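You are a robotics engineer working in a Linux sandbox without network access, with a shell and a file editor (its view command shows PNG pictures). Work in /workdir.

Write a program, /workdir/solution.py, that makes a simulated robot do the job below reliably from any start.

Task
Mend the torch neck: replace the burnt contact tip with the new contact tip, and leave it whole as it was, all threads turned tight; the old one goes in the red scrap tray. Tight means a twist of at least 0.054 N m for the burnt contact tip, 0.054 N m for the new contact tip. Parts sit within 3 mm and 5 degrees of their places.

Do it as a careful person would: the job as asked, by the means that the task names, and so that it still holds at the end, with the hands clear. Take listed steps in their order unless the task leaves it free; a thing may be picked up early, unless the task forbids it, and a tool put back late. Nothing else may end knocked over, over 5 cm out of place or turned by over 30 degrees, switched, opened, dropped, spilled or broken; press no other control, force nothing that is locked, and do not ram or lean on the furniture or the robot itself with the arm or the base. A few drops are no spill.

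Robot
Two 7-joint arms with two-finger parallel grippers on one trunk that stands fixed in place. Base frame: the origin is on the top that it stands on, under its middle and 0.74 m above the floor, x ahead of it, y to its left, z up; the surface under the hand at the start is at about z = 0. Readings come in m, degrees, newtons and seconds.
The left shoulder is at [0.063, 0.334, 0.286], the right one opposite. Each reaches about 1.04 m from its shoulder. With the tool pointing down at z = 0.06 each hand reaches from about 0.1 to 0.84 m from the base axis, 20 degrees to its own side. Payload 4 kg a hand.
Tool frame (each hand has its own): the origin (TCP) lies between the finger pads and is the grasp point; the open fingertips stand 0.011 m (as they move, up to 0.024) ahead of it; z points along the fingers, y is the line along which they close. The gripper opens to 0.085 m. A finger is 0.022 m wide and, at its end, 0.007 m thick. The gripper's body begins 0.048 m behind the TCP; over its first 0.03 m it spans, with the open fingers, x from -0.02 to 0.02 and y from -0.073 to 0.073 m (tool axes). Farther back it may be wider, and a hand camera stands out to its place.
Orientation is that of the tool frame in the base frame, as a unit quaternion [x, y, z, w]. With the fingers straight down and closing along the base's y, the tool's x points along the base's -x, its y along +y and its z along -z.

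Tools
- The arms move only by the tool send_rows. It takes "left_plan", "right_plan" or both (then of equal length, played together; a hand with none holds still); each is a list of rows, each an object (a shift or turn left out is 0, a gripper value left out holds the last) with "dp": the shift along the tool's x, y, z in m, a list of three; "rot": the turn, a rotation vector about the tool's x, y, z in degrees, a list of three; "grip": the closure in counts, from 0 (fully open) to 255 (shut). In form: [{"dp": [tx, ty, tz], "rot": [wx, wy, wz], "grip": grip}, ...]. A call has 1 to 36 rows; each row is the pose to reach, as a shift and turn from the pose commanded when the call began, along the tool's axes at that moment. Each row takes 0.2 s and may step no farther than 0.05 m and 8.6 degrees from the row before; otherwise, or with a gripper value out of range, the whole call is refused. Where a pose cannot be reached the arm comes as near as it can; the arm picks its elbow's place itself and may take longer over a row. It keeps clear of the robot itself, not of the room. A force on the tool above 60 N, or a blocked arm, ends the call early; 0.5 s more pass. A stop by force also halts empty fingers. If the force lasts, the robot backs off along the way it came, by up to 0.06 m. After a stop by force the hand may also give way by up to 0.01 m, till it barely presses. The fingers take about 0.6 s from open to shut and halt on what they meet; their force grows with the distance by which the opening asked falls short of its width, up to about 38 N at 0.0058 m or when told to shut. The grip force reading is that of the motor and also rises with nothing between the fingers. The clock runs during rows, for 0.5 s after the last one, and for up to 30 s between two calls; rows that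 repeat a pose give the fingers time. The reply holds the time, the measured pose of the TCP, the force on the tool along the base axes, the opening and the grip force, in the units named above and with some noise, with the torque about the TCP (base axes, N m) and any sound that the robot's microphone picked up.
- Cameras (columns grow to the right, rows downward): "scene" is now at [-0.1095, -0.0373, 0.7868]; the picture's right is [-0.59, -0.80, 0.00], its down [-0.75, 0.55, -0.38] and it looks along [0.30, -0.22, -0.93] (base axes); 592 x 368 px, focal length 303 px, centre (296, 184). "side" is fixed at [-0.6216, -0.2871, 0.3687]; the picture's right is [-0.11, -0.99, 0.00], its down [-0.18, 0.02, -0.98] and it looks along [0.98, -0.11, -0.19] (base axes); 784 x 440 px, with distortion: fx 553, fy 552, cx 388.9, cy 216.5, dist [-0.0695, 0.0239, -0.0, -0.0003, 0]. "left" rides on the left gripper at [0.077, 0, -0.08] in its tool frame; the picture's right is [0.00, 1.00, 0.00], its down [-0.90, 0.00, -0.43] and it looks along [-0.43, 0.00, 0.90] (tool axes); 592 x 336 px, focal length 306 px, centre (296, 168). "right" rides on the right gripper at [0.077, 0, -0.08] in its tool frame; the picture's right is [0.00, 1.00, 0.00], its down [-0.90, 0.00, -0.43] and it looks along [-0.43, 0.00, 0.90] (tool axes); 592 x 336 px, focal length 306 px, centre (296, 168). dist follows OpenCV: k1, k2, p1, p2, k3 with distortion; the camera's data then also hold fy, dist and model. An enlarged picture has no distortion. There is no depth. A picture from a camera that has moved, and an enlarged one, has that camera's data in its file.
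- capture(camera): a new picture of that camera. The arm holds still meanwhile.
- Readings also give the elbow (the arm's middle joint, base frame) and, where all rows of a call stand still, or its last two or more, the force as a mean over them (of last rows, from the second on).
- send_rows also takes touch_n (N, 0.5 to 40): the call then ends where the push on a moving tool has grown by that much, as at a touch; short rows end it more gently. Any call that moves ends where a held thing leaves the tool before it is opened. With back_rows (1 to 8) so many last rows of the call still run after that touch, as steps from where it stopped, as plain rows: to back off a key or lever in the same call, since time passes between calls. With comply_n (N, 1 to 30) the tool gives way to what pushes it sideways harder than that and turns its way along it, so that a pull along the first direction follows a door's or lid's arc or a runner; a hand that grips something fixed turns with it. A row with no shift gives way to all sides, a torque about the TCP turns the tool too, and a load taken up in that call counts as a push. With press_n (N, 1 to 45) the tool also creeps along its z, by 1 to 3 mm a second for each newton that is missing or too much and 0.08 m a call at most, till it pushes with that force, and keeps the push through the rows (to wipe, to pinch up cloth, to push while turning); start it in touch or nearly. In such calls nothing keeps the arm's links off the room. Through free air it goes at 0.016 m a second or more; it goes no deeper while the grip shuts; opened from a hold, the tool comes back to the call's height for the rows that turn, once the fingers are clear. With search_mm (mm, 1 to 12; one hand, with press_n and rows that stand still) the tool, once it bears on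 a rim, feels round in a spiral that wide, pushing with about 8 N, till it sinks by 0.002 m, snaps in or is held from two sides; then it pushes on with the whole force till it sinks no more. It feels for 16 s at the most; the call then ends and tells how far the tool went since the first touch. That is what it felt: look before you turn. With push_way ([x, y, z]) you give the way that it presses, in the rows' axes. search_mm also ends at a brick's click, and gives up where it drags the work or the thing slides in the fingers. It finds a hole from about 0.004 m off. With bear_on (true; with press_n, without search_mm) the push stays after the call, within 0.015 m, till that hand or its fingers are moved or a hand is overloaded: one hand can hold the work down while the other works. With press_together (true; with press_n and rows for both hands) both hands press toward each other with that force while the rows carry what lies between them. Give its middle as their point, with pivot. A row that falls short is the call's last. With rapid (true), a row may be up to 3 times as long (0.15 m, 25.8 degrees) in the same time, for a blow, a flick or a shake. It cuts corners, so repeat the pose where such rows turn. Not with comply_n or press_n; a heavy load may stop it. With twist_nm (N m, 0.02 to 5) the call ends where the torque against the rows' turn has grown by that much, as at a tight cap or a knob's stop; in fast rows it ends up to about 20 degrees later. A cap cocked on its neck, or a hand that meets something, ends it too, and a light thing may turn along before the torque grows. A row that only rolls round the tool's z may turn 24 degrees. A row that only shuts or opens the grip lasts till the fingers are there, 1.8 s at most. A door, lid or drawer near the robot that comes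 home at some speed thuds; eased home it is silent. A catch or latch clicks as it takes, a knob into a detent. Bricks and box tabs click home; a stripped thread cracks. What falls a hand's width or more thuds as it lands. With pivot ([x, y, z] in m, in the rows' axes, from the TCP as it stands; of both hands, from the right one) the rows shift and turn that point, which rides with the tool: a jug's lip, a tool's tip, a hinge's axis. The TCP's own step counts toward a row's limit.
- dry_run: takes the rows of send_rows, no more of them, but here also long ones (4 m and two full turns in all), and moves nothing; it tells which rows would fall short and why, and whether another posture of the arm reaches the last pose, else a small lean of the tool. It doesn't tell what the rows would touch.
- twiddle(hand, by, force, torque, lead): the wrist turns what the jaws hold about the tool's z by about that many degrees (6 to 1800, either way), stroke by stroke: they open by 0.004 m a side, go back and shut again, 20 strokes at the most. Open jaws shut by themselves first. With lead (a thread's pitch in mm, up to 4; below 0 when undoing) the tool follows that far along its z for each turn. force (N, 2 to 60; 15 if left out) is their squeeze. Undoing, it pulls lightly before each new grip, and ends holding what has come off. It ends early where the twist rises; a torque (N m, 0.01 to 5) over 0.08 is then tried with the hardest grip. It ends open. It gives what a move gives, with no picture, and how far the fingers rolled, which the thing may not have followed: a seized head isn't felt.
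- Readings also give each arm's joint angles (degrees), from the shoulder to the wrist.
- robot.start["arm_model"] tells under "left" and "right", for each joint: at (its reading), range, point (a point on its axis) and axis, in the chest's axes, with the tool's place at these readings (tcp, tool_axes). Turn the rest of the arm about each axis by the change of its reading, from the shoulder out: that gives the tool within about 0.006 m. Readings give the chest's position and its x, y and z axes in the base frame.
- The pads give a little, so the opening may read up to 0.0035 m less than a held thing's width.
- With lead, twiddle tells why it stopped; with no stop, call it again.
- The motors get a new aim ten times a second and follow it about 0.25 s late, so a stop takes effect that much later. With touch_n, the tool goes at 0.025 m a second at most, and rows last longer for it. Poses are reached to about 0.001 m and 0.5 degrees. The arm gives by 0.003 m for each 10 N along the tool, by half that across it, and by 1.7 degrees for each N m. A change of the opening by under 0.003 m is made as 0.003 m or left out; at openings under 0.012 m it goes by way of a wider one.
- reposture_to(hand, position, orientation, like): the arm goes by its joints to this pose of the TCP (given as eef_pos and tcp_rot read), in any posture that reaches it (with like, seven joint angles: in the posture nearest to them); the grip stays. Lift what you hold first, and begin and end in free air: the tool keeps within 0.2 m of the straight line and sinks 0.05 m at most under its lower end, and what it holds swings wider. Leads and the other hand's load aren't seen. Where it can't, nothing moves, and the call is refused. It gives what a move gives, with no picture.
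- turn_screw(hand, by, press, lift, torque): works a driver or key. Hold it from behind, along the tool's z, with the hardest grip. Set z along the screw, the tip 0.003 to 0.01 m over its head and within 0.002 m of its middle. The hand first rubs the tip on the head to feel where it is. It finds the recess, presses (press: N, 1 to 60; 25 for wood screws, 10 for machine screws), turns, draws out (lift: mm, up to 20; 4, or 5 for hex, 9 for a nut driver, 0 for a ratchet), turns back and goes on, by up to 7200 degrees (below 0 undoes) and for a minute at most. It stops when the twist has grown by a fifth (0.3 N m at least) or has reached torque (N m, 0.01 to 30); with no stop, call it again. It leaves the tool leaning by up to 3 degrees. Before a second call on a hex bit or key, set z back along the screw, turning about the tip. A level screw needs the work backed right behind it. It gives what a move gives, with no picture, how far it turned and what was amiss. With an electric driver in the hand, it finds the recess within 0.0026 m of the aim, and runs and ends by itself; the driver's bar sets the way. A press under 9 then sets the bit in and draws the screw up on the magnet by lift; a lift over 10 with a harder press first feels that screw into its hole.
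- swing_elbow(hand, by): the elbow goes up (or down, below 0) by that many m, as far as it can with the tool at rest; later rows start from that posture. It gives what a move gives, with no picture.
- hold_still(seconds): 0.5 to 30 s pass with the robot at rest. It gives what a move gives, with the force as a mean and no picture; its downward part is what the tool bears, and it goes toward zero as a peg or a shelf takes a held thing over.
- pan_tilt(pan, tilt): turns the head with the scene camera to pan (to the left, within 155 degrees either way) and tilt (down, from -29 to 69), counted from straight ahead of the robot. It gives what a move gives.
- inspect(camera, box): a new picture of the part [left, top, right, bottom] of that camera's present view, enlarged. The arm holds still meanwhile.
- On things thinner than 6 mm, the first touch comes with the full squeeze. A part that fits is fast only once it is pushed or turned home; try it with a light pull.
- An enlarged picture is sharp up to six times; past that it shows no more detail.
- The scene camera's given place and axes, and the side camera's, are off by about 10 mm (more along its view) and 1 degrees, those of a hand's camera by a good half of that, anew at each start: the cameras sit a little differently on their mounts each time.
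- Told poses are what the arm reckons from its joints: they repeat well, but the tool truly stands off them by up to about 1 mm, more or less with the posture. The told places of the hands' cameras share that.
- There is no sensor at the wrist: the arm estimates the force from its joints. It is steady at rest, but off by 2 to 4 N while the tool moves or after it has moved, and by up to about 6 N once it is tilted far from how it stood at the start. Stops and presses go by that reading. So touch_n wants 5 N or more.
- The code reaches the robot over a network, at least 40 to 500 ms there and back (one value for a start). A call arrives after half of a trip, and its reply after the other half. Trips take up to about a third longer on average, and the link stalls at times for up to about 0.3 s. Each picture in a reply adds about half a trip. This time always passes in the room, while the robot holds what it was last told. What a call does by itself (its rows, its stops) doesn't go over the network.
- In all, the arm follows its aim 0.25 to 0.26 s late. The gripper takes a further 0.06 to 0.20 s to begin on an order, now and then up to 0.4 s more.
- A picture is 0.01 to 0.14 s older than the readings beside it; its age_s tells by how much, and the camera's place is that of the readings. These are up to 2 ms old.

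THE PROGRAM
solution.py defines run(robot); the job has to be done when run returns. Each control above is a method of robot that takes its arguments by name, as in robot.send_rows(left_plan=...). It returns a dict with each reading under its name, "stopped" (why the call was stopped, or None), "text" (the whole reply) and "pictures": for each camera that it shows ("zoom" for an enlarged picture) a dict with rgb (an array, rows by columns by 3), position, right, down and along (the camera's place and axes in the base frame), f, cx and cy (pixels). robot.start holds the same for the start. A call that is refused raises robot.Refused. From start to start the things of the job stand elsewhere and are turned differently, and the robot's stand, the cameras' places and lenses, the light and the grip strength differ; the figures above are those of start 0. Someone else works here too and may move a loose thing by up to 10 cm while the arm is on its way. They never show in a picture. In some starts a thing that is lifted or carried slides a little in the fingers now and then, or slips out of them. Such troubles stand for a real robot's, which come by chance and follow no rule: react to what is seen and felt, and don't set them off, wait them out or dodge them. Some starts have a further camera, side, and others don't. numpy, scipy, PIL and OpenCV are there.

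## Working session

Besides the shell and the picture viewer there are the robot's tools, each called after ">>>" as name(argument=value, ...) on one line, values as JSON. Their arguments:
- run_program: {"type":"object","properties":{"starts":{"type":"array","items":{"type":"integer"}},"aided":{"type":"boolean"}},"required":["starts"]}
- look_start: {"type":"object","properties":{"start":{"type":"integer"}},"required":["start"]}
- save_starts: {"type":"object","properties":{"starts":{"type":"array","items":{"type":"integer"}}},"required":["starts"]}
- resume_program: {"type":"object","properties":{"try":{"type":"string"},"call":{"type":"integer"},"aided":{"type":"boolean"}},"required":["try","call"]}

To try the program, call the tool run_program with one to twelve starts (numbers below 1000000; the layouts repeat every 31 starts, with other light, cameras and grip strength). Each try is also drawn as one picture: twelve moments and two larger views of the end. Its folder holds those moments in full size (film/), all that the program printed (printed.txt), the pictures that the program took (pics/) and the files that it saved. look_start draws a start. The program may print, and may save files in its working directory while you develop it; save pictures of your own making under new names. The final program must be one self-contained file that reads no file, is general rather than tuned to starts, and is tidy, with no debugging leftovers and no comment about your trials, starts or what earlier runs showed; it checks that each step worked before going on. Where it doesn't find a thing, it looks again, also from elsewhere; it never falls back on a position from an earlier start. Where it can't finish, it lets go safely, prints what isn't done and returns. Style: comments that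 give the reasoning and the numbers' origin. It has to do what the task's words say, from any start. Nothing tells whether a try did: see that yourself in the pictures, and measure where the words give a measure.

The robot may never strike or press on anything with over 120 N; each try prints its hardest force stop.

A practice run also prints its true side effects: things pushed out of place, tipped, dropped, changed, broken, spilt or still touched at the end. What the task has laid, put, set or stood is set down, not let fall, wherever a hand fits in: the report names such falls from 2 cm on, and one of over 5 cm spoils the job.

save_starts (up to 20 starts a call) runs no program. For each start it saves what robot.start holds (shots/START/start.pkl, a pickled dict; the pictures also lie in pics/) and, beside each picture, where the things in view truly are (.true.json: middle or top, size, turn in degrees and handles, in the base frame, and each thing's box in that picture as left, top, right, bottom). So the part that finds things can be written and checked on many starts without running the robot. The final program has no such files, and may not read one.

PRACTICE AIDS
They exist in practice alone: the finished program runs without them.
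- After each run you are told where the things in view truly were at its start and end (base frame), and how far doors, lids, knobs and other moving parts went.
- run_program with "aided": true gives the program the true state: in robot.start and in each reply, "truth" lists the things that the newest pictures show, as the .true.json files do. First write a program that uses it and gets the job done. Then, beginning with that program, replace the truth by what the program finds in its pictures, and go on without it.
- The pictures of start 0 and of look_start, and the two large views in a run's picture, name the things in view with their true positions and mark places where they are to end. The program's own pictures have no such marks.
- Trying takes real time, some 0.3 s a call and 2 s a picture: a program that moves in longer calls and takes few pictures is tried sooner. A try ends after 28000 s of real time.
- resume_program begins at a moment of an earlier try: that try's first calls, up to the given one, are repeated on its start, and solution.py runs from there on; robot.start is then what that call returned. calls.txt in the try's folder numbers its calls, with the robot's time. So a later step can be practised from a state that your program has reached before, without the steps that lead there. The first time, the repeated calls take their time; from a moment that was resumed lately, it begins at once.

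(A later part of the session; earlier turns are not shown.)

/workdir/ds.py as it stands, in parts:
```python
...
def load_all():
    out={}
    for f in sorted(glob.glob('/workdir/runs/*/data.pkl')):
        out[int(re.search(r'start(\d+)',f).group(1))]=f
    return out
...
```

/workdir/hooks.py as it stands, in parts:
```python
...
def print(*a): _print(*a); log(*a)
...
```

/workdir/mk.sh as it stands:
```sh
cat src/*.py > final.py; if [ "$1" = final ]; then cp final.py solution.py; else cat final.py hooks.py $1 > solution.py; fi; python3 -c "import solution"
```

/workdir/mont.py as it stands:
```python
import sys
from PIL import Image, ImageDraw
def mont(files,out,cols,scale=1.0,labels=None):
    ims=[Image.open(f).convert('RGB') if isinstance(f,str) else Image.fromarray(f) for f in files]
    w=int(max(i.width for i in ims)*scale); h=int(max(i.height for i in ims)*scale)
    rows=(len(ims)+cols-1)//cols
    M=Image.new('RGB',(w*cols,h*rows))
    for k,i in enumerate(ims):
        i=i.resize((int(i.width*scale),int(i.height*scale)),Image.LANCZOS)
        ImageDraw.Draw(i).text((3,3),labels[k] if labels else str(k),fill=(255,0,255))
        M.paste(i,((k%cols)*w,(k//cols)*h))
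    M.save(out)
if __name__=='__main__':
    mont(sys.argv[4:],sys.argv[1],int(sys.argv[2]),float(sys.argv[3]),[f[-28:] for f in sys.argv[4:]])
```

```bash
cd /workdir && cat src/j_job.py
```

```text
# ---------------------------------------------------------------- the job

class Job:
    """Each step begins from what is known at the time, so that it can be begun again after a setback."""

    def __init__(self, robot):
        self.robot, self.scout = robot, Scout(robot)
        self.bench = self.scout.bench
        self.staged = []    # poses in which a part was laid out before

    @property
    def hand(self):
        return self.scout.hand

    def find(self, part):
        """The part's pose, after a search if it has moved or was dropped."""
        if part not in self.bench.parts:
            self.scout.locate(part)
        return self.bench.parts[part]

    # ---- taking things

    def take(self, part, grips):
        """Shuts the jaws on a part with the first of these grips (tcp, tool, hold) that the arm can reach.
        Returns the way back out."""
        bench, hand = self.bench, self.hand
        if not grips:
            raise Setback(f'found no room to grip the {part.name}')
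        before = bench.parts[part]
        length = 0.04 + part.length / 2 * upright(before)
        hand.set_opening(grips[0][2].opening)
        hover, tool, tcp, hold = hand.go_to_one(
            ((tcp + hand.way_out(tcp, tool, hold.opening, length, part), tool, tcp, hold) for tcp, tool, hold in grips),
            f'take the {part.name}')
        hand.set_opening(hold.opening)

        # Someone may have moved it while the arm was on its way.
        self.scout.look_again(part)
        after = bench.parts[part]
        swing = np.eye(3) if upright(before) else turn(UP, bearing(after[1]) - bearing(before[1]))
        back, tcp, tool = swing @ (hover - tcp), after[0] + swing @ (tcp - before[0]), swing @ tool
        hand.slide(tcp + back * (1 - 0.02 / length), tool, step=0.005)
        if hand.feel(tcp, 8) > 0.003 or not hand.grasp(part, hold):
            hand.slide(hover)
            bench.forget(part)
            raise Setback(f'missed the {part.name}')
        return back

    def take_upright(self, part):
        hold = top_hold(part)
        turns = best_turns(self.hand.chain, self.bench.solids(part, NEW_TIP, OLD_TIP, NECK), hold, (self.find(part)[0], UP))
        self.take(part, [(tcp, tool, hold) for tcp, tool in self.hand.ranked(turns)[::2]])

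    def pick_up(self, part, holds=()):
        """Lifts a part off the bench: with one of these holds if there is room, else any way that works."""
        bench, hand, scout = self.bench, self.hand, self.scout
        pose = self.find(part)
        if upright(pose):
            self.take_upright(part)
            hand.slide(hand.tcp + 0.015 * UP)
            return
        if bench.gap_at(pose[0], part) < 0.05:
            # In a tight place a second view, from another side, pins it down better.
            hand.look_at(pose[0], 0.2, scout.sightings[part])
            scout.look_again(part)
        pose, solids = bench.parts[part], bench.solids(part)
        grips = [(gap - 0.001 * rank - 0.03 * abs(tool[2, 1]), tcp, tool, hold) for rank, hold in enumerate(holds)
                 for gap, tcp, tool in best_turns(hand.chain, solids + [BENCH.grown(-0.002)], hold, pose, 0.012)
                 if gap > 0.006]
        grips = sorted(grips, key=lambda grip: -grip[0])[:4]
        if grips:
            with contextlib.suppress(NoWay):
                return hand.slide(0.7 * self.take(part, [grip[1:] for grip in grips]) + hand.tcp)
        grips = sorted(free_grips(hand.chain, [BENCH] + solids, part, pose),
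                       key=lambda grip: 0.002 * hand.efforts([grip[1]], [grip[2]])[0] - grip[0])
        back = self.take(part, [grip[1:] for grip in grips])
        hand.slide(hand.tcp + 0.7 * back)

    def neck_holds(self, part, goal):
        """The slanted holds with which the hand has room to stand this part upright on the neck."""
        solids = self.bench.solids(NEW_TIP, OLD_TIP, NOZZLE, NECK)
        holds = slanted_holds(part)
        gaps = [min(best_turns(self.hand.chain, solids, hold, goal)[0][0], 0.012) for hold in holds]
        return [hold for hold, gap in zip(holds, gaps) if gap > max(gaps) - 0.002]

    def bring_to_neck(self, part, goal, height):
        """Brings a part upright to this height over its goal. A lying one is taken with the fingers aslant; where
        there is no room for that, it is first laid out in the open."""
        bench, hand = self.bench, self.hand
        holds = self.neck_holds(part, goal)
        for _ in range(3):
            if hand.part is None:
                self.pick_up(part, holds)
            if hand.hold.slant < 66 and hand.hold.width == part.width:
                if part is NEW_TIP:
                    self.scout.measure_hold()
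                turns = hand.ranked(best_turns(hand.chain, bench.solids(NEW_TIP, NECK), hand.hold, goal), 0.004, 0.018)
                with contextlib.suppress(NoWay):
                    hand.go_to_one(((tcp + height * UP, tool, tcp) for tcp, tool in turns[::2]), 'the neck')
                    return
            self.lay_out(part, holds)
        raise Setback(f"couldn't get the right grip on the {part.name}")

    # ---- setting things down

    def lower(self, tcp, tool):
        """Lowers the held part by feel and lets go. It may have slid out by 2 cm, and so touch down early."""
        hand, part = self.hand, self.hand.part
        hand.slide(tcp + 0.028 * UP, tool)
        if hand.feel(tcp - 0.005 * UP) > 0.029:
            raise Setback(f'something is in the way of the {part.name}')
        hand.release()
        hand.withdraw(0.075 if part is NOZZLE else 0.05, part)

    def set_down(self, options):
        """Sets the held part on the bench at the first of these tool poses that the arm can reach."""
        bench, hand, part = self.bench, self.hand, self.hand.part
        _, tool, tcp = hand.go_to_one(((tcp + 0.04 * UP, tool, tcp) for tcp, tool in options), f'put down the {part.name}')
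        spot = hand.part_pose()[0] * [1, 1, 0]
        if not self.scout.is_bare(spot):
            bench.spots = bench.spots[np.linalg.norm(bench.spots - spot, axis=1) > 0.05]
            raise Setback(f'something lies where the {part.name} was to go')
        self.lower(tcp, tool)

    def resting_poses(self, spot, leans):
        """Tool poses that rest the held part on this spot; the hand leans where the arm needs it to."""
        hand = self.hand
        leans = [np.eye(3)] + [turn(level(way), lean) for lean in leans for way in range(0, 360, 30)]
        tools = np.array([lean @ pointing_down(yaw) for lean in leans for yaw in range(0, 360, 30)])
        body = np.vstack(hand.skins()[-len(hand.part.solids):]) @ tools.transpose(0, 2, 1)
        tcps = spot - body.mean(1) * [1, 1, 0] - np.outer(body[..., 2].min(1), UP)
        gaps = room(hand.chain, self.bench.solids(), tcps + 0.002 * UP, tools, [hand.hold.opening])
        return hand.ranked(zip(gaps, tcps, tools))[::3]

    def lay_out(self, part, holds):
        """Lays the held part on the open bench so that one of these holds can take it.

        It may be rolled about its axis, and, where the hand has no room otherwise, touch down with one end first."""
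        bench, hand = self.bench, self.hand
        solids, body = bench.solids() + [BENCH.grown(-0.002)], np.vstack([solid.skin(0.004) for solid in part.solids])
        tilts, spins = (grid.ravel() for grid in np.meshgrid([0, 10, 20, 30], range(-48, 49, 4)))

        def options():
            for pose in itertools.islice(staging_poses(hand.chain, bench, part, holds, hand.tcp, self.staged), 60):
                frames = frame(pose[1], UP) @ Rotation.from_euler('YZ', np.column_stack([-tilts, spins]), degrees=True).as_matrix()
                middles = pose[0] * [1, 1, 0] - np.outer((frames[:, 2] @ body.T).min(1), UP)
                tcp, tool = hand.hold.at(middles, frames)
                gaps = room(hand.chain, solids, tcp, tool, [hand.hold.opening])
                i = np.argmax(np.where(gaps > 0.006, 2000 * gaps - tilts - 40 * np.abs(tool[:, 2, 1]) - 10 * tool[:, 2, 2], -np.inf))
                if gaps[i] > 0.006:
                    self.staged.append(pose)
                    yield tcp[i], tool[i]
        self.set_down(options())
        bench.forget(part)

    def nozzle_spots(self):
        """Where the nozzle can stand: near the torch, but clear of all that the hand has yet to do there."""
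        bench, goal = self.bench, NEW_TIP.standing(self.bench.clamp, TIP_LOOSE)
        busy = [goal[0], bench.parts.get(NEW_TIP, goal)[0]]
        staging = staging_poses(self.hand.chain, bench, NEW_TIP, self.neck_holds(NEW_TIP, goal), busy[-1])
        for middle, axis in itertools.islice(staging, 1):
            busy += [middle, middle + 0.05 * axis]
        spots = bench.open_spots(0.035, NOZZLE)
        worth = -np.linalg.norm(spots[:, :2] - bench.clamp[:2], axis=1)
        for point in busy:
            worth += 3 * np.minimum(np.linalg.norm(spots[:, :2] - point[:2], axis=1), 0.11)
        return distinct(spots[np.argsort(-worth)[:300]], 0.03)

    # ---- the threads

    def turn_tip(self, part, way, most, **how):
        """Turns a tip in the neck (way 1 tightens, -1 undoes) till the robot tells why it stopped, and returns
        that and the degrees turned. Each call makes one stroke; more in one call swing the camera all round."""
        hand, hold = self.hand, top_hold(part)
        point = np.append(self.bench.clamp[:2], self.bench.parts[part][0][2] + hold.tcp[2])
        hand.set_opening(hold.opening)
        tool, span = hand.begin_turn(point + 0.045 * UP, point, 0.022, -way * np.array([150, 120, 90, 60]), part)
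        if hand.feel(point, 8) > 0.003:
            raise Setback(f'the jaws met something on their way to the {part.name}')
        turned = 0
        while True:
            hand.note(self.robot.twiddle(hand=hand.side, by=-int(span), lead=way * PITCH_MM, **how))
            text = hand.reply['text']
            turned += abs(float(re.search(r'fingers rolled: (\S+)', text).group(1))) if 'stopped' in text else abs(span)
            if 'stopped' in text or turned >= most:
                return text, turned
            hand.slide(np.append(point[:2], hand.tcp[2]), tool)

    def unscrew(self, part):
        # The thread is 5 mm long, or three and a half turns; five are plenty.
        text, _ = self.turn_tip(part, -1, 1800, force=40)
        if 'come off its thread' not in text or not self.hand.grasp(part, top_hold(part)):
            raise Setback(f"the {part.name} didn't come off")
        self.hand.slide(self.hand.tcp + 0.025 * UP, step=0.005)

    def insert(self):
        """Stands the new tip in the neck's bore, which leaves its pilot 1.2 mm of play."""
        bench, hand, scout = self.bench, self.hand, self.scout
        goal = NEW_TIP.standing(bench.clamp, TIP_LOOSE)[0]
        self.bring_to_neck(NEW_TIP, (goal, UP), 0.03)
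        axes = frame(UP, (hand.tool @ hand.hold.tool.T)[:, 0])

        def aim(point, height):
            tcp, tool = hand.hold.at(point, axes)
            if angle_between(tool[:, 2], hand.tool[:, 2]) > 8:
                raise Setback('the new tip has swung round in the fingers')
            hand.slide(tcp + height * UP, tool, step=0.003)
            return tcp

        scout.measure_hold()
        aim(goal, 0.014)
        sight = unit((goal - hand.tcp - hand.tool @ CAMERA_PLACE) * [1, 1, 0])
        goal = goal + scout.neck_offset(sight)
        scout.measure_hold()
        # The camera is least sure along its line of sight, so a tip that lands on the rim is tried nearer and farther.
        for miss in (0, 0.002, -0.002, 0.004, -0.004):
            hand.feel(aim(goal + miss * sight, 0.007) - 0.003 * UP, 5)
            scout.measure_hold()
            if hand.part_pose()[0][2] < goal[2] + 0.0015:
                hand.release()
                hand.slide(hand.tcp + 0.04 * UP)
                return
            hand.slide(hand.tcp + 0.01 * UP)
        raise Setback("the new tip didn't find the bore")

    # ---- the steps

    def get_ready(self):
        """The new tip and the tray are found before anything is taken apart."""
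        self.find(NEW_TIP)
        if self.bench.tray is None:
            self.scout.locate_tray()

    def take_off_nozzle(self):
        bench, hand = self.bench, self.hand
        if hand.part is None and not bench.over_neck(self.find(NOZZLE)):
            return
        spots = self.nozzle_spots()
        if hand.part is None:
            self.take_upright(NOZZLE)
            # It leaves its seat at about 8 N. It must then clear the tip even if it has slid by 2 cm.
            hand.slide(hand.tcp + 0.012 * UP, step=0.004)
            hand.slide(hand.tcp + (TIP_SEAT + OLD_TIP.length - NOZZLE_SEAT + 0.016) * UP)
            bench.parts[OLD_TIP] = OLD_TIP.standing(bench.clamp, TIP_SEAT)
        self.set_down(option for spot in spots for option in hand.ranked(
            best_turns(hand.chain, bench.solids(), hand.hold, NOZZLE.standing(spot)), 0.012)[:3:2])
        self.scout.look_again(NOZZLE)

    def scrap_old_tip(self):
        bench, hand, scout = self.bench, self.hand, self.scout
        if hand.part is None:
            if bench.over_neck(self.find(OLD_TIP)):
                self.unscrew(OLD_TIP)
            elif bench.tray is not None and bench.in_tray(bench.parts[OLD_TIP]):
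                return
            else:
                self.pick_up(OLD_TIP)
        expected = bench.tray
        options = self.resting_poses(np.append(expected[:2], TRAY_FLOOR), (12, 24, 36, 48))
        _, tool, tcp = hand.go_to_one(((tcp + 0.06 * UP, tool, tcp) for tcp, tool in options), 'the scrap tray')
        seen = find_tray([hand.overview()])
        if seen is None:
            scout.locate_tray(expected)
        else:
            bench.tray = seen
        if seen is None or np.linalg.norm(seen[:2] - expected[:2]) > 0.015:
            raise Setback("the scrap tray isn't where it was")
        self.lower(tcp + (seen - expected) * [1, 1, 0], tool)
        scout.locate(OLD_TIP)
        if not bench.in_tray(bench.parts[OLD_TIP]):
            raise Setback('the burnt tip lies outside the tray')

    def fit_new_tip(self):
        bench, hand, scout = self.bench, self.hand, self.scout
        if hand.part is None:
            scout.locate(NEW_TIP)
        if hand.part or not bench.over_neck(bench.parts[NEW_TIP]):
            self.insert()
            if scout.rise_on_neck(NEW_TIP, bench.parts[NEW_TIP]) is None:
                raise Setback("the new tip doesn't stand in the neck")
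        # 0.1 N m is nearly twice what counts as tight, and a little short of where the pads slip.
        text, turned = self.turn_tip(NEW_TIP, 1, 1500, force=20, torque=0.1)
        hand.withdraw(0.045, NEW_TIP)
        rise = scout.rise_on_neck(NEW_TIP, bench.parts[NEW_TIP])
        if 'rose to the torque' not in text or rise is None or rise > 0.002:
            raise Setback("the new tip isn't tight on its seat")

    def refit_nozzle(self):
        bench, hand = self.bench, self.hand
        seat = NOZZLE.standing(bench.clamp, NOZZLE_SEAT)
        if hand.part or not bench.over_neck(self.find(NOZZLE)):
            self.bring_to_neck(NOZZLE, seat, TIP_SEAT + NEW_TIP.length - NOZZLE_SEAT + 0.028)
            tcp, tool = hand.hold.at(seat[0], frame(UP, (hand.tool @ hand.hold.tool.T)[:, 0]))
            hand.slide(tcp + 0.09 * UP, tool, step=0.005)
            if hand.feel(tcp, 8) > 0.025:
                # It has caught on the tip's collar or on the diffuser.
                hand.send([{}] * 2, press_n=8, search_mm=4, push_way=list(-UP @ hand.tool))
                if hand.feel(np.append(hand.tcp[:2], tcp[2]), 8) > 0.025:
                    hand.slide(tcp + 0.1 * UP)
                    raise Setback("the nozzle didn't go over the diffuser")
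            if hand.hold.slant > 20:
                hand.release()
                hand.withdraw(0.075, NOZZLE)
        if hand.part is None:
            self.take_upright(NOZZLE)
        # The push fit snaps home at about 15 N.
        hand.slide(hand.tcp - 0.03 * UP, step=0.0015, touch_n=25)
        hand.release()
        hand.withdraw(0.075, NOZZLE)
        rise = self.scout.rise_on_neck(NOZZLE, bench.parts[NOZZLE])
        if rise is None or rise > 0.002:
            raise Setback("the nozzle isn't home")

    # ---- seeing it through

    def back_off(self):
        """After a setback, empty jaws let go of whatever they have shut on, and the hand gets some room."""
        hand = self.hand
        if hand is None:
            return
        hand.rest()
        if hand.part is None and hand.width < 0.04:
            hand.set_opening(max(hand.width + 0.008, 0.026))
        if clearance([BENCH] + self.bench.solids(), hand.skins(), hand.tcp[None], hand.tool[None], 0.02)[0] < 0.01:
            hand.withdraw(0.045)

    def attempt(self, step, tries=6):
        """Whether a step worked in the end. A picture with nothing usable in it can make a fit's algebra fail."""
        for again in range(tries):
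            try:
                if again:
                    self.back_off()
                step()
                return True
            except (Setback, self.robot.Refused, ValueError) as trouble:
                print('Setback:', trouble)
        return False

    def stand_clear(self):
        """Sets down what the hand may still hold, and lifts it clear of the work."""
        bench, hand = self.bench, self.hand
        if hand.part:
            spots = sorted(bench.open_spots(0.04), key=lambda spot: np.linalg.norm(spot - hand.tcp))
            self.set_down(pose for spot in distinct(spots, 0.04) for pose in self.resting_poses(spot, ())[:2])
        hand.go(np.append(hand.tcp[:2], max(hand.tcp[2], 0.27)), hand.tool)

    def do(self):
        steps = [(self.scout.survey, 'find the torch'),
                 (self.scout.calibrate, 'measure the torch'),
                 (self.get_ready, 'find the new tip and the scrap tray'),
                 (self.take_off_nozzle, 'take off the nozzle'),
                 (self.scrap_old_tip, 'put the burnt tip in the scrap tray'),
                 (self.fit_new_tip, 'screw the new tip in tight'),
                 (self.refit_nozzle, 'put the nozzle back on')]
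        while steps and self.attempt(steps[0][0]):
            steps.pop(0)
        if self.hand:
            self.attempt(self.stand_clear, 3)
        print('Not done: ' + '; '.join(name for _, name in steps) if steps else 'The torch neck is mended.')


def run(robot):
    Job(robot).do()
```

```bash
cd /workdir && cat hooks.py fake.py ed.py t11.py t23.py
```

```text
# ======================= dev hooks
import time as _time, traceback as _tb, pickle as _pk
np.set_printoptions(precision=4, suppress=True, linewidth=220)
_log = open('log.txt', 'w'); _print = print
def log(*a): _print(*a, file=_log, flush=True)
def print(*a): _print(*a); log(*a)
def to_course(tcp, tool):
    hinge = np.cross(-UP, tool[:, 2])
    lean = hinge / (np.linalg.norm(hinge) + 1e-12) * np.arccos(np.clip(-tool[2, 2], -1, 1))
    return np.array([*tcp, *lean[:2], np.radians(bearing(Rotation.from_rotvec(-lean).apply(tool[:, 0])))])
class _Spy:
    def __init__(s, robot):
        s.robot, s.start, s.Refused, s.truth, s.n, s.t = robot, robot.start, robot.Refused, {}, 0, 0; s.refused = 0
        s.truth.update({t['name']: t for t in robot.start.get('truth', [])})
    def __getattr__(s, name):
        def call(**kw):
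            try: r = getattr(s.robot, name)(**kw)
            except s.Refused as e: log('  REFUSED', name, str(e)[:100], np.round(kw.get('position', 0), 3), np.round(kw.get('like', 0))); s.refused += 1; raise
            s.n += 1; s.t = r.get('time_s', s.t)
            s.truth.update({t['name']: t for t in r.get('truth', [])})
            extra = [l.replace("(left hand): the force on the tool changed by as much as was asked; the commanded pose now lies on the row's line, as far along as the tool got", 'TOUCH')
                     for l in r['text'].split('\n') if not l.startswith(('left_', 'right_', 'chest', 'head', 'time_s', 'left joints allow', 'right joints allow'))]
            opts = {k: v for k, v in kw.items() if not k.endswith('_plan') and k not in ('hand', 'lead', 'push_way')}
            if name in ('send_rows', 'twiddle', 'swing_elbow', 'reposture_to'):
                R = Rotation.from_quat(r['left_tcp_rot']).as_matrix(); c = to_course(np.array(r['left_eef_pos']), R)
                log(f"  [{s.n}] {s.t:.0f}s {name[:5]}", len(kw.get('left_plan', [])), opts if opts and name != 'reposture_to' else '', c[:3], np.degrees(c[3:]).round(1), 'w', r['left_gripper_width'], 'F', r['left_ft_force'], 'q', np.round(r['left_joint angles']).astype(int), *extra)
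                odd = [e for e in extra if not any(k in e for k in ('TOUCH', 'fingers rolled', 'strokes', 'heard: pop', 'heard: snap', 'come off', 'rose to'))]
                if odd: print(f'![{s.n}]', *[o[:140] for o in odd])
            elif name == 'dry_run':
                if 'every row' not in r['text']: log(f"  [{s.n}] dry", re.sub(r'row [\d, ]+', '', ' '.join(extra))[:260])
            elif name in ('capture', 'inspect'): log(f"  [{s.n}] {name}", kw['camera'])
            elif extra: log(f'  [{s.n}] {name}', *extra)
            return r
        return call
_TRUE = {'new contact tip': 'new contact tip', 'burnt contact tip': 'burnt contact tip', 'nozzle': 'torch nozzle'}
def _wrap(cls, name):
    f = getattr(cls, name)
    def g(self, *a, **k):
        t0 = _time.process_time()
        if name != 'go': log('>', name, *[x.name for x in a if isinstance(x, Part)])
        try: r = f(self, *a, **k)
        except ValueError: log(_tb.format_exc()); raise
        if name == 'turn_tip': _notes.append(f'turn {r[1]:.0f}')
        if name == 'rise_on_neck': _notes.append(f'rise {a[0].name[:3]} {r if r is None else round(r * 1e3, 1)}')
        if name == 'neck_offset': _notes.append(f'neck {(r * 1e3).round(1)}')
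        if name == 'lay_out': _notes.append('laid')
        if name == 'calibrate': log('   bench', *[(k, getattr(self.bench, k)) for k in ('clamp', 'leaflet', 'holder', 'tray')], len(self.bench.spots))
        if _time.process_time() - t0 > 1.5 and name in ('go', 'look_at', 'nozzle_spots', 'pick_up') or r is False or name in ('rise_on_neck', 'neck_offset', 'is_bare'):
            log('<', name, round(_time.process_time() - t0, 1), r if isinstance(r, (bool, float, np.bool_, np.ndarray)) else '')
        return r
    setattr(cls, name, g)
_notes = []
for _c in (Job, Scout):
    for _n in [n for n in vars(_c) if callable(getattr(_c, n)) and n not in ('__init__', 'arm_solids', 'scene_view', 'candidates', 'look_round', 'close_up', 'find', 'neck_holds', 'attempt', 'do', 'resting_poses')]: _wrap(_c, _n)
_wrap(Hand, 'go'); _wrap(Hand, 'look_at')
_fit_part = fit_part
def fit_part(views, part, pose, shift, lean, *a):
    r = _fit_part(views, part, pose, shift, lean, *a)
    if lean != 10:
        T = _spy.truth.get(_TRUE.get(part.name), {})
        log('   fit', part.name[:6], len(views), r[0][0], 'tilt', round(angle_between(r[0][1], UP), 1), 'to', round(bearing(r[0][1])), 'sup', round(r[1], 2), 'moved', ((r[0][0] - pose[0]) * 1e3).round(1), 'TRUE', T.get('centre'), T.get('tilt'))
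    return r
_calibrate = fit_camera_and_clamp
def fit_camera_and_clamp(*a):
    r = _calibrate(*a); log('   cal', r[0][:3] * 1e3, np.degrees(r[0][3:]), r[1], r[2]); return r
_views = []
_view = Hand.view
def _v(self, picture, calibrated):
    v = _view(self, picture, calibrated)
    _views.append(dict(n=_spy.n, picture={k: (cv2.imencode('.png', x)[1] if k == 'rgb' else x) for k, x in picture.items()}, tcp=self.tcp, width=self.width, error=self.camera_error, tint=self.tint, truth=dict(_spy.truth)))
    return v
Hand.view = _v
_run = run
def run(robot):
    global _spy
    _spy = _Spy(robot)
    try: _run(_spy)
    except Exception: print(_tb.format_exc()[-700:])
    _pk.dump(_views, open('views.pkl', 'wb'))
    print('END', _spy.t, 's', _spy.n, 'calls', _spy.refused, 'refused; cpu', round(_time.process_time()), '|', *_notes)
from t11 import *
import io,contextlib as cl_
class Fake:
    class Refused(Exception): pass
    def __init__(s,start,K):
        s.start,s.K=start,K; s.q=np.radians(start['left_joint angles']); s.w=.085; s.job=None; s.legs=0; s.dist=0
        s.tcp,s.tool=(x[0] for x in K.forward(s.q)[:2])
    def reply(s,stopped=None,text=''):
        return {'stopped':stopped,'text':text,'left_eef_pos':list(s.tcp),'left_tcp_rot':list(Rotation.from_matrix(s.tool).as_quat()),'left_joint angles':list(np.degrees(s.q)),'left_gripper_width':s.w}
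    def hold_still(s,seconds): return s.reply()
    def reposture_to(s,hand,position,orientation,like):
        s.dist+=np.abs(np.radians(like)-s.q).max(); s.legs+=1
        s.q=np.radians(like); s.tcp=np.array(position); s.tool=Rotation.from_quat(orientation).as_matrix(); return s.reply()
    def ends(s,plan):
        return np.array([s.tcp+s.tool@r.get('dp',[0,0,0]) for r in plan]),np.array([s.tool@Rotation.from_rotvec(r.get('rot',[0,0,0]),degrees=True).as_matrix() for r in plan])
    def dry_run(s,left_plan):
        q,sl=s.K.posture(*s.ends(left_plan),s.q[2]); return {'text':'every row is in reach' if sl.min()>0 else 'no'}
    def send_rows(s,left_plan,**o):
        assert len(left_plan)<=36
        if 'grip' in left_plan[-1]:
            g=left_plan[-1]['grip']; s.w=.085*(1-g/255) if g<255 else s.next_w; return s.reply()
        P,R=s.ends(left_plan); s.tcp,s.tool=P[-1],R[-1]; st=None; h=s.job.hand
        if 'touch_n' in o and h.part:
            h.tcp,h.tool=s.tcp,s.tool; pose=h.part_pose(); low=min(x.skin(.003)[:,2].min() for x in h.part.solids_at(pose))
            fl=s.job.bench.floor_at(pose[0]) if not s.job.bench.over_neck(pose) else {NOZZLE:NOZZLE_SEAT}.get(h.part,TIP_LOOSE)
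            if low<fl: s.tcp=s.tcp+(fl-low)*UP; st='touch'
        q,sl=s.K.posture(s.tcp[None],s.tool[None],s.q[2])
        if sl[0]<0: print('   !! slide out of reach',np.degrees(q[0]).round())
        s.q=q[0]; return s.reply(st)
    def twiddle(s,hand,by,lead,**o):
        s.tool=s.tool@turn(UP,by); q,sl=s.K.posture(s.tcp[None],s.tool[None],s.q[2]); s.q=q[0]; s.spans.append(by)
        return s.reply(None,'fingers rolled: 100 stopped: come off its thread rose to the torque')
def simulate(s,tip=None,seed=0,verbose=False,prepare=None):
    rng=np.random.default_rng(seed); K,b=bench_of(s); st=pickle.load(open(f'shots/{s%31}/start.pkl','rb'))
    robot=Fake(st,K); robot.spans=[]; job=Job(robot); robot.job=job; sc=job.scout; job.bench=sc.bench=b; sc.hand=hand=Hand(robot,'left',b); notes=[]
    true={NEW_TIP:tip or tips[s],NOZZLE:NOZZLE.standing(b.clamp,NOZZLE_SEAT),OLD_TIP:OLD_TIP.standing(b.clamp,TIP_SEAT)}
    b.parts[NOZZLE]=true[NOZZLE]
    class V: 
        def __init__(v): v.position=hand.tcp+hand.tool@CAMERA_PLACE
    def locate(part):
        b.forget(part)
        if not b.over_neck(true[part]): hand.look_at(true[part][0]*[1,1,0],.22)
        b.parts[part]=true[part]; sc.sightings[part]=[V()]
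    sc.locate=locate; sc.look_again=lambda p:None; sc.measure_hold=lambda:None; sc.is_bare=lambda p:True; sc.neck_offset=lambda *a:np.zeros(3)
    sc.tray_holds=lambda p:(hand.look_at(b.tray*[1,1,0],.22),True)[1]
    sc.check_tray=lambda *a:b.tray
    hand.overview=lambda **k:None; globals()['find_tray']=lambda v:b.tray; Job.scrap_old_tip.__globals__['find_tray']=lambda v:b.tray
    def rise(part,last): b.parts[part]=part.standing(b.clamp,part.seat); return 0.
    sc.rise_on_neck=rise
    g=hand.grasp
    def grasp(part,hold):
        robot.next_w=hold.width; notes.append(f'{part.name[:3]}{hold.slant:.0f}'); return g(part,hold)
    hand.grasp=grasp
    r=hand.release
    def release():
        part,pose=hand.part,hand.part_pose(); r()
        if not b.over_neck(pose) and not (part is NOZZLE and upright(pose)):
            if part is NEW_TIP: notes.append(f'@{pose[0][0]:.2f},{pose[0][1]:.2f},h{bearing(pose[1]):.0f},t{angle_between(pose[1],UP)-98:.0f}')
            pose=part.lying(pose[0]+rng.normal(0,.004,3),bearing(pose[1])+rng.normal(0,6),b.floor_at(pose[0]))
        elif part is NOZZLE and not b.over_neck(pose): notes.append(f'@{pose[0][0]:.2f},{pose[0][1]:.2f}')
        true[part]=pose
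    hand.release=release
    fails=[0]; go=hand.go
    def go2(*a):
        ok=go(*a); fails[0]+=not ok; return ok
    hand.go=go2
    t=time.time(); out=io.StringIO(); done=0
    with cl_.redirect_stdout(sys.stdout if verbose else out):
        if prepare: steps=prepare(job,true)
        else: steps=(lambda:hand.begin_turn(b.clamp*[1,1,0]+.29*UP,b.clamp*[1,1,0]+.29*UP,.085,(130,-130,90,-90)),job.get_ready,job.take_off_nozzle,job.scrap_old_tip,job.fit_new_tip,job.refit_nozzle,job.stand_clear)
        for step in steps:
            if not job.attempt(step,3): break
            done+=1
    print(s%31,'OK ' if done==len(steps) else f'FAIL{done}',f'{time.time()-t:.0f}s gofail {fails[0]} legs {robot.legs} {np.degrees(robot.dist)/20:.0f}s',robot.spans,*notes,out.getvalue().replace('\n','|').replace('Setback:','')[:300],flush=True)
if __name__=='__main__':
    S=sorted(load_all(),key=lambda s:s%31)
    for s in S:
        if len(sys.argv)<2 or str(s%31) in sys.argv[1:] or sys.argv[1]==['even','odd'][s%31%2]: simulate(s)
def sub(path, *pairs):
    s=open(path).read()
    for a,b in pairs:
        assert s.count(a)==1,(path,s.count(a),a)
        s=s.replace(a,b)
    open(path,'w').write(s)
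def between(path,a,b,new):
    s=open(path).read(); i=s.index(a); j=s.index(b,i) if b else len(s); open(path,'w').write(s[:i]+new+s[j:])
from t3 import *
tips=pickle.load(open('tips.pkl','rb')); cal=pickle.load(open('cal.pkl','rb'))
def bench_of(s):
    d=get(s); th=d['truth']; st=pickle.load(open(f'shots/{s%31}/start.pkl','rb')); KL,KR=Chain(st,'left'),Chain(st,'right')
    T=th['torch nozzle']; b=Bench(); b.clamp=cl=np.array([*T['centre'][:2],T['yaw']]); b.holder=np.array([*(place(np.array([.16,.02,0]),cl)[:2]),cl[2]+90])
    right=KR.solids(np.radians([-90,-5,0,95,0,90,0]),.085); b.robot=POLE+HEAD+right; b.tray=np.array([*th['scrap']['top'][:2],th['scrap']['yaw']])
    if 'leaflet' in th:
        L=th['leaflet']; b.leaflet=np.array([*(np.array(L['centre'])-.0965*level(L['yaw']+90))[:2],L['yaw']])
    b.wall_off(KL.solids(np.radians(st['left_joint angles']),.085))
    tint=bench_tint(d['log'][0]['cam']); b.overviews=[View(d['log'][0]['cam'],tint)]+hviews(d,(2,4,6),cal[s][:6])
    b.map_spots(KL.column+KR.column); return KL,b
def plan_img(b,K,extra=(),pts=()):
    g=pose_grid([.1,-.15],.45,.003,[0.]); n=int(np.sqrt(len(g))); im=np.full((n,n,3),40,np.uint8)
    for z,c in((.3,(90,90,120)),(.1,(130,130,160)),(.003,(200,200,200))):
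        im[(np.min([q.distance(g+z*UP) for q in b.solids()+K.column],0)<0).reshape(n,n)]=c
    px=lambda P:tuple(np.int32((np.array(P[:2])-g[0,:2])/.003))
    for p in b.spots: cv2.circle(im,px(p),0,(160,110,40),-1)
    for a,e,c in extra: cv2.line(im,px(a),px(e),c,1); cv2.circle(im,px(a),3,c,-1)
    return np.ascontiguousarray(im[::-1])
if __name__=='__main__':
  ims=[]; S=sorted(load_all())
  for s in S:
    t=time.time(); K,b=bench_of(s); goal=NEW_TIP.standing(b.clamp,TIP_LOOSE)
    H=[h for h in slanted_holds(NEW_TIP) if best_turns(K,b.solids(),h,goal)[0][0]>.012]
    st=list(itertools.islice(staging_poses(K,b,NEW_TIP,H[:4],tips[s][0]),3000))
    print(s,s%31,len(b.spots),[round(h.slant) for h in H],len(st),[(p[0][:2],round(bearing(p[1])),round(g*1e3)) for p,g in st[:1]],round(time.time()-t,1),flush=True)
    ims.append(plan_img(b,K,[(tips[s][0],tips[s][0]+.04*tips[s][1],(255,0,0))]+[(p[0],p[0]+.08*p[1],(0,255,0)) for p,g in st[:1]]))
  mont(ims,'v/a.png',6,0.85,[str(s) for s in S])
from t11 import *
ims=[]
for s in map(int,sys.argv[1:]):
    K,b=bench_of(s); goal=NEW_TIP.standing(b.clamp,TIP_LOOSE); part=NEW_TIP
    HH=[(round(h.slant),round(best_turns(K,b.solids(),h,goal)[0][0]*1e3)) for h in slanted_holds(NEW_TIP)]; print(s%31,HH)
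    holds=[h for h in slanted_holds(NEW_TIP) if best_turns(K,b.solids(),h,goal)[0][0]>.01][:4]
    spots, headings = b.open_spots(0.03, part), np.arange(0, 360, 15)
    lying = [part.lying((0, 0), heading) for heading in headings]
    middles = (spots[:, None] + lying[0][0] + np.zeros((len(headings), 1))).reshape(-1, 3)
    frames = np.tile([frame(axis, UP) for _, axis in lying], (len(spots), 1, 1))
    gaps = np.max([room(K, b.solids(part), *hold.at(middles, frames), [hold.opening], 0.04) for hold in holds], axis=0).reshape(len(spots),-1)
    sl=K.posture(*holds[0].at(middles,frames))[1].reshape(len(spots),-1)
    im=cv2.resize(plan_img(b,K),None,fx=2.3,fy=2.3,interpolation=cv2.INTER_NEAREST); g0=np.array([.1,-.15])-.45
    px=lambda P:(int((P[0]-g0[0])/.003*2.3),im.shape[0]-int((P[1]-g0[1])/.003*2.3))
    for i,p in enumerate(spots):
        for j,h in enumerate(headings):
            if gaps[i,j]>.008: cv2.line(im,px(p),px(p+level(h)*.009),((0,255,0) if gaps[i,j]>.02 else (255,255,0) if gaps[i,j]>.012 else (0,128,255)) if sl[i,j]>.12 else (255,0,0),1)
    ims.append(im)
mont(ims,'v/a.png',2,1)
```

```bash
cd /workdir && export OMP_NUM_THREADS=1 OPENBLAS_NUM_THREADS=1 && sh mk.sh && cat t3.py dev.py | head -80; python3 -c "
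from t11 import *
print(sorted((s%31,s) for s in load_all()))"; time python3 t23.py 45 46
```

```text
from dev import *
def hviews(d,idx,err=None):
    tint=bench_tint(d['log'][4]['cam']); out=[]
    for i in idx:
        e=d['log'][i]; v=View(e['cam'],tint); v.position=e['p']+v.axes@CAMERA_AXES.T@CAMERA_PLACE
        R=v.axes@CAMERA_AXES.T; v.screens=[s.moved(e['p'],R).grown(0.004) for s in finger_solids(e['w'])]
        out.append(v if err is None else v.remounted(err))
    return out
def clampg(pose,d):
    P=lambda ps:[place(p,pose) for p in ps]
    return [('black',P([box(-d[0],d[0],-d[1],d[1],0,d[2])])),
            ('bright',P([ring(d[6],d[5],a*d[3],b*d[4],16) for a in(-1,1) for b in(-1,1)])),
            (None,P([box(-.029,.029,-.023,.023,.01,.05),np.vstack([ring(.016,.05),ring(.016,.12),ring(.011,.136)])])),
            ('dim',P([np.vstack([ring(d[8],d[7]),ring(d[9],d[7]-0.006)])]))]
D0=np.array([0.0597,0.0396,0.010,0.048,0.028,0.0125,0.0052,0.142,0.0101,0.0114])
if __name__=='__main__':
  for look in ('black','dim'):
    out=[]; t=time.time()
    for s in sorted(load_all())[:16]:
        d=get(s); T=d['truth']['torch nozzle']; views=hviews(d,(3,5,7,9))
        g=np.r_[np.zeros(6),np.array(T['centre'][:2])+[.004,-.003],T['yaw']+2,D0]; sp=np.r_[[.005]*3,[.01]*3,.01,.01,3,[1e-3,1e-3,1e-6,1e-3,1e-3,1e-3,1e-3,1e-6,1e-3,1e-3]]
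        def sc(x):
            G=clampg(x[6:9],x[9:]); G[0]=(look,G[0][1]); return [v.remounted(x[:6]) for v in views],G
        x,sup=fit_outlines(sc,g,sp,(0.012,0.008,0.004,0.002,0.001,0.001))
        out.append(np.r_[x[:3]*1e3,np.degrees(x[3:6]),(x[6:8]-T['centre'][:2])*1e3,x[8]-T['yaw'],x[9:]*1e3,sup])
        if look=='dim': print(s,out[-1].round(2))
    print(look,time.time()-t); print('med',np.median(out,0).round(2)); print('std',np.std(out,0).round(2))
import glob,sys,pickle,time
for _f in sorted(glob.glob('/workdir/src/*.py')): exec(compile(open(_f).read(),_f,'exec'))
from ds import *
from mont import mont
np.set_printoptions(precision=3,suppress=True,linewidth=200)
def draw(view,groups,crop=None,z=1):
    im=cv2.resize(np.uint8(view.rgb),None,fx=z,fy=z,interpolation=cv2.INTER_CUBIC)
    for look,spots,*_ in outline_samples(view,groups):
        for u,v in spots*z: cv2.circle(im,(int(u),int(v)),0 if z==1 else 1,(0,255,0),-1)
    if crop is not None:
        u,v=(view.project(np.array(crop[0]))*z).astype(int); h=crop[1]; im=np.pad(im,((h,h),(h,h),(0,0))); u=np.clip(u,0,im.shape[1]-2*h); v=np.clip(v,0,im.shape[0]-2*h); im=im[v:v+2*h,u:u+2*h]
    return im
def wire(im,view,solids,col=(0,255,0)):
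    for s in solids:
        P=s.centre+box(-1,1,-1,1,-1,1)*s.half@s.axes.T; uv=view.project(P)
        if np.abs(uv).max()>1e4: continue
        for i in range(8):
            for b in (1,2,4):
                if not i&b: cv2.line(im,tuple(np.int32((uv[i]-.5)*16)),tuple(np.int32((uv[i|b]-.5)*16)),col,1,cv2.LINE_AA,4)
    return im
[(0, 31), (1, 32), (2, 33), (3, 34), (4, 35), (5, 36), (6, 37), (7, 38), (8, 39), (9, 40), (10, 41), (11, 42), (12, 43), (13, 44), (14, 45), (15, 46), (16, 47), (17, 48), (18, 49), (19, 50), (20, 51), (21, 52), (22, 53), (23, 54), (24, 55), (25, 56), (27, 58), (28, 59), (29, 60), (30, 61)]
14 [(50, 15), (54, 15), (46, 16), (58, 9), (42, 18), (62, 3)]
15 [(50, 15), (54, 16), (46, 18), (58, 11), (42, 19), (62, 3)]
real	0m8.733s
user	0m8.263s
sys	0m0.451s
```

View /workdir/v/a.png

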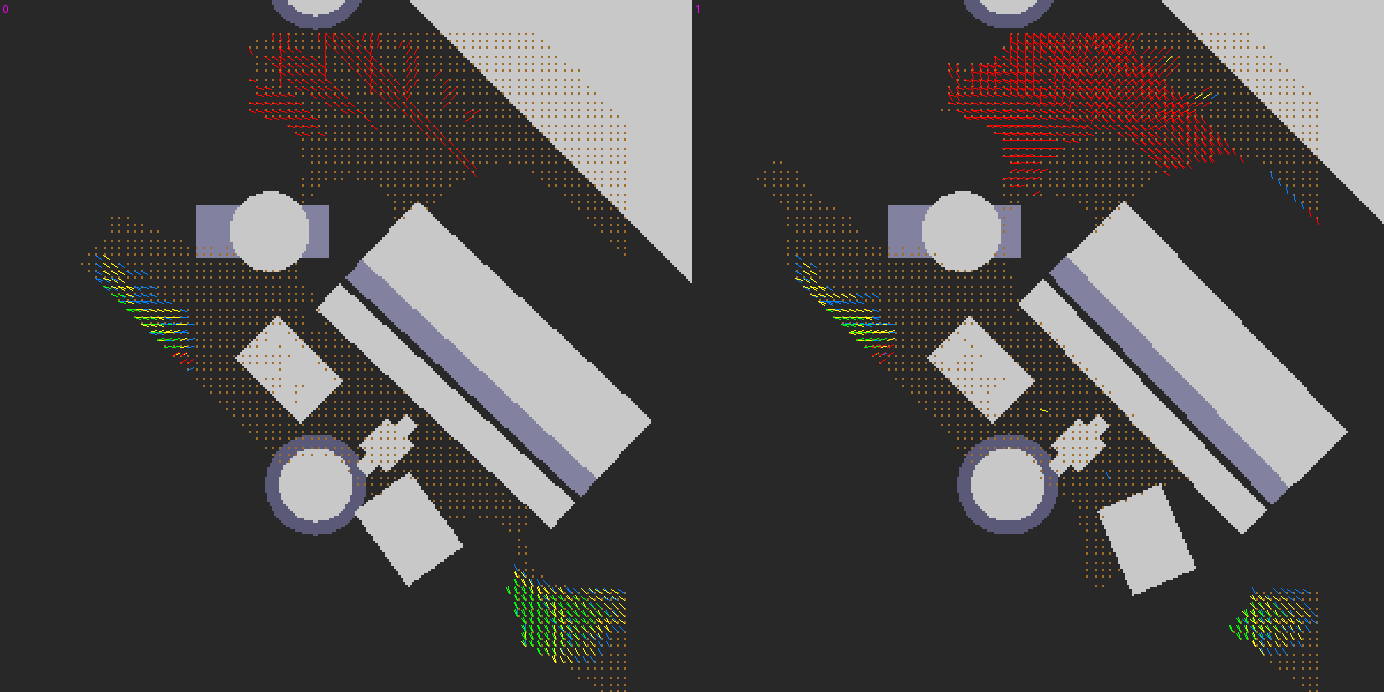

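```bash
cd /workdir && ls shots/14 shots/14/pics; python3 -c "
from mont import mont
import cv2,glob
ims=[cv2.imread(f'shots/{s}/pics/000_scene.png')[...,::-1].copy() for s in (14,15)]+[cv2.imread(f)[...,::-1].copy() for s in (14,15) for f in glob.glob(f'shots/{s}/pics/000_side.png')]
mont(ims,'v/b.png',2,1.2)"
```

```text
shots/14:
pics
start.pkl

shots/14/pics:
000_left.json
000_left.png
000_left.true.json
000_right.json
000_right.png
000_right.true.json
000_scene.json
000_scene.png
000_scene.true.json
000_side.json
000_side.png
000_side.true.json
```

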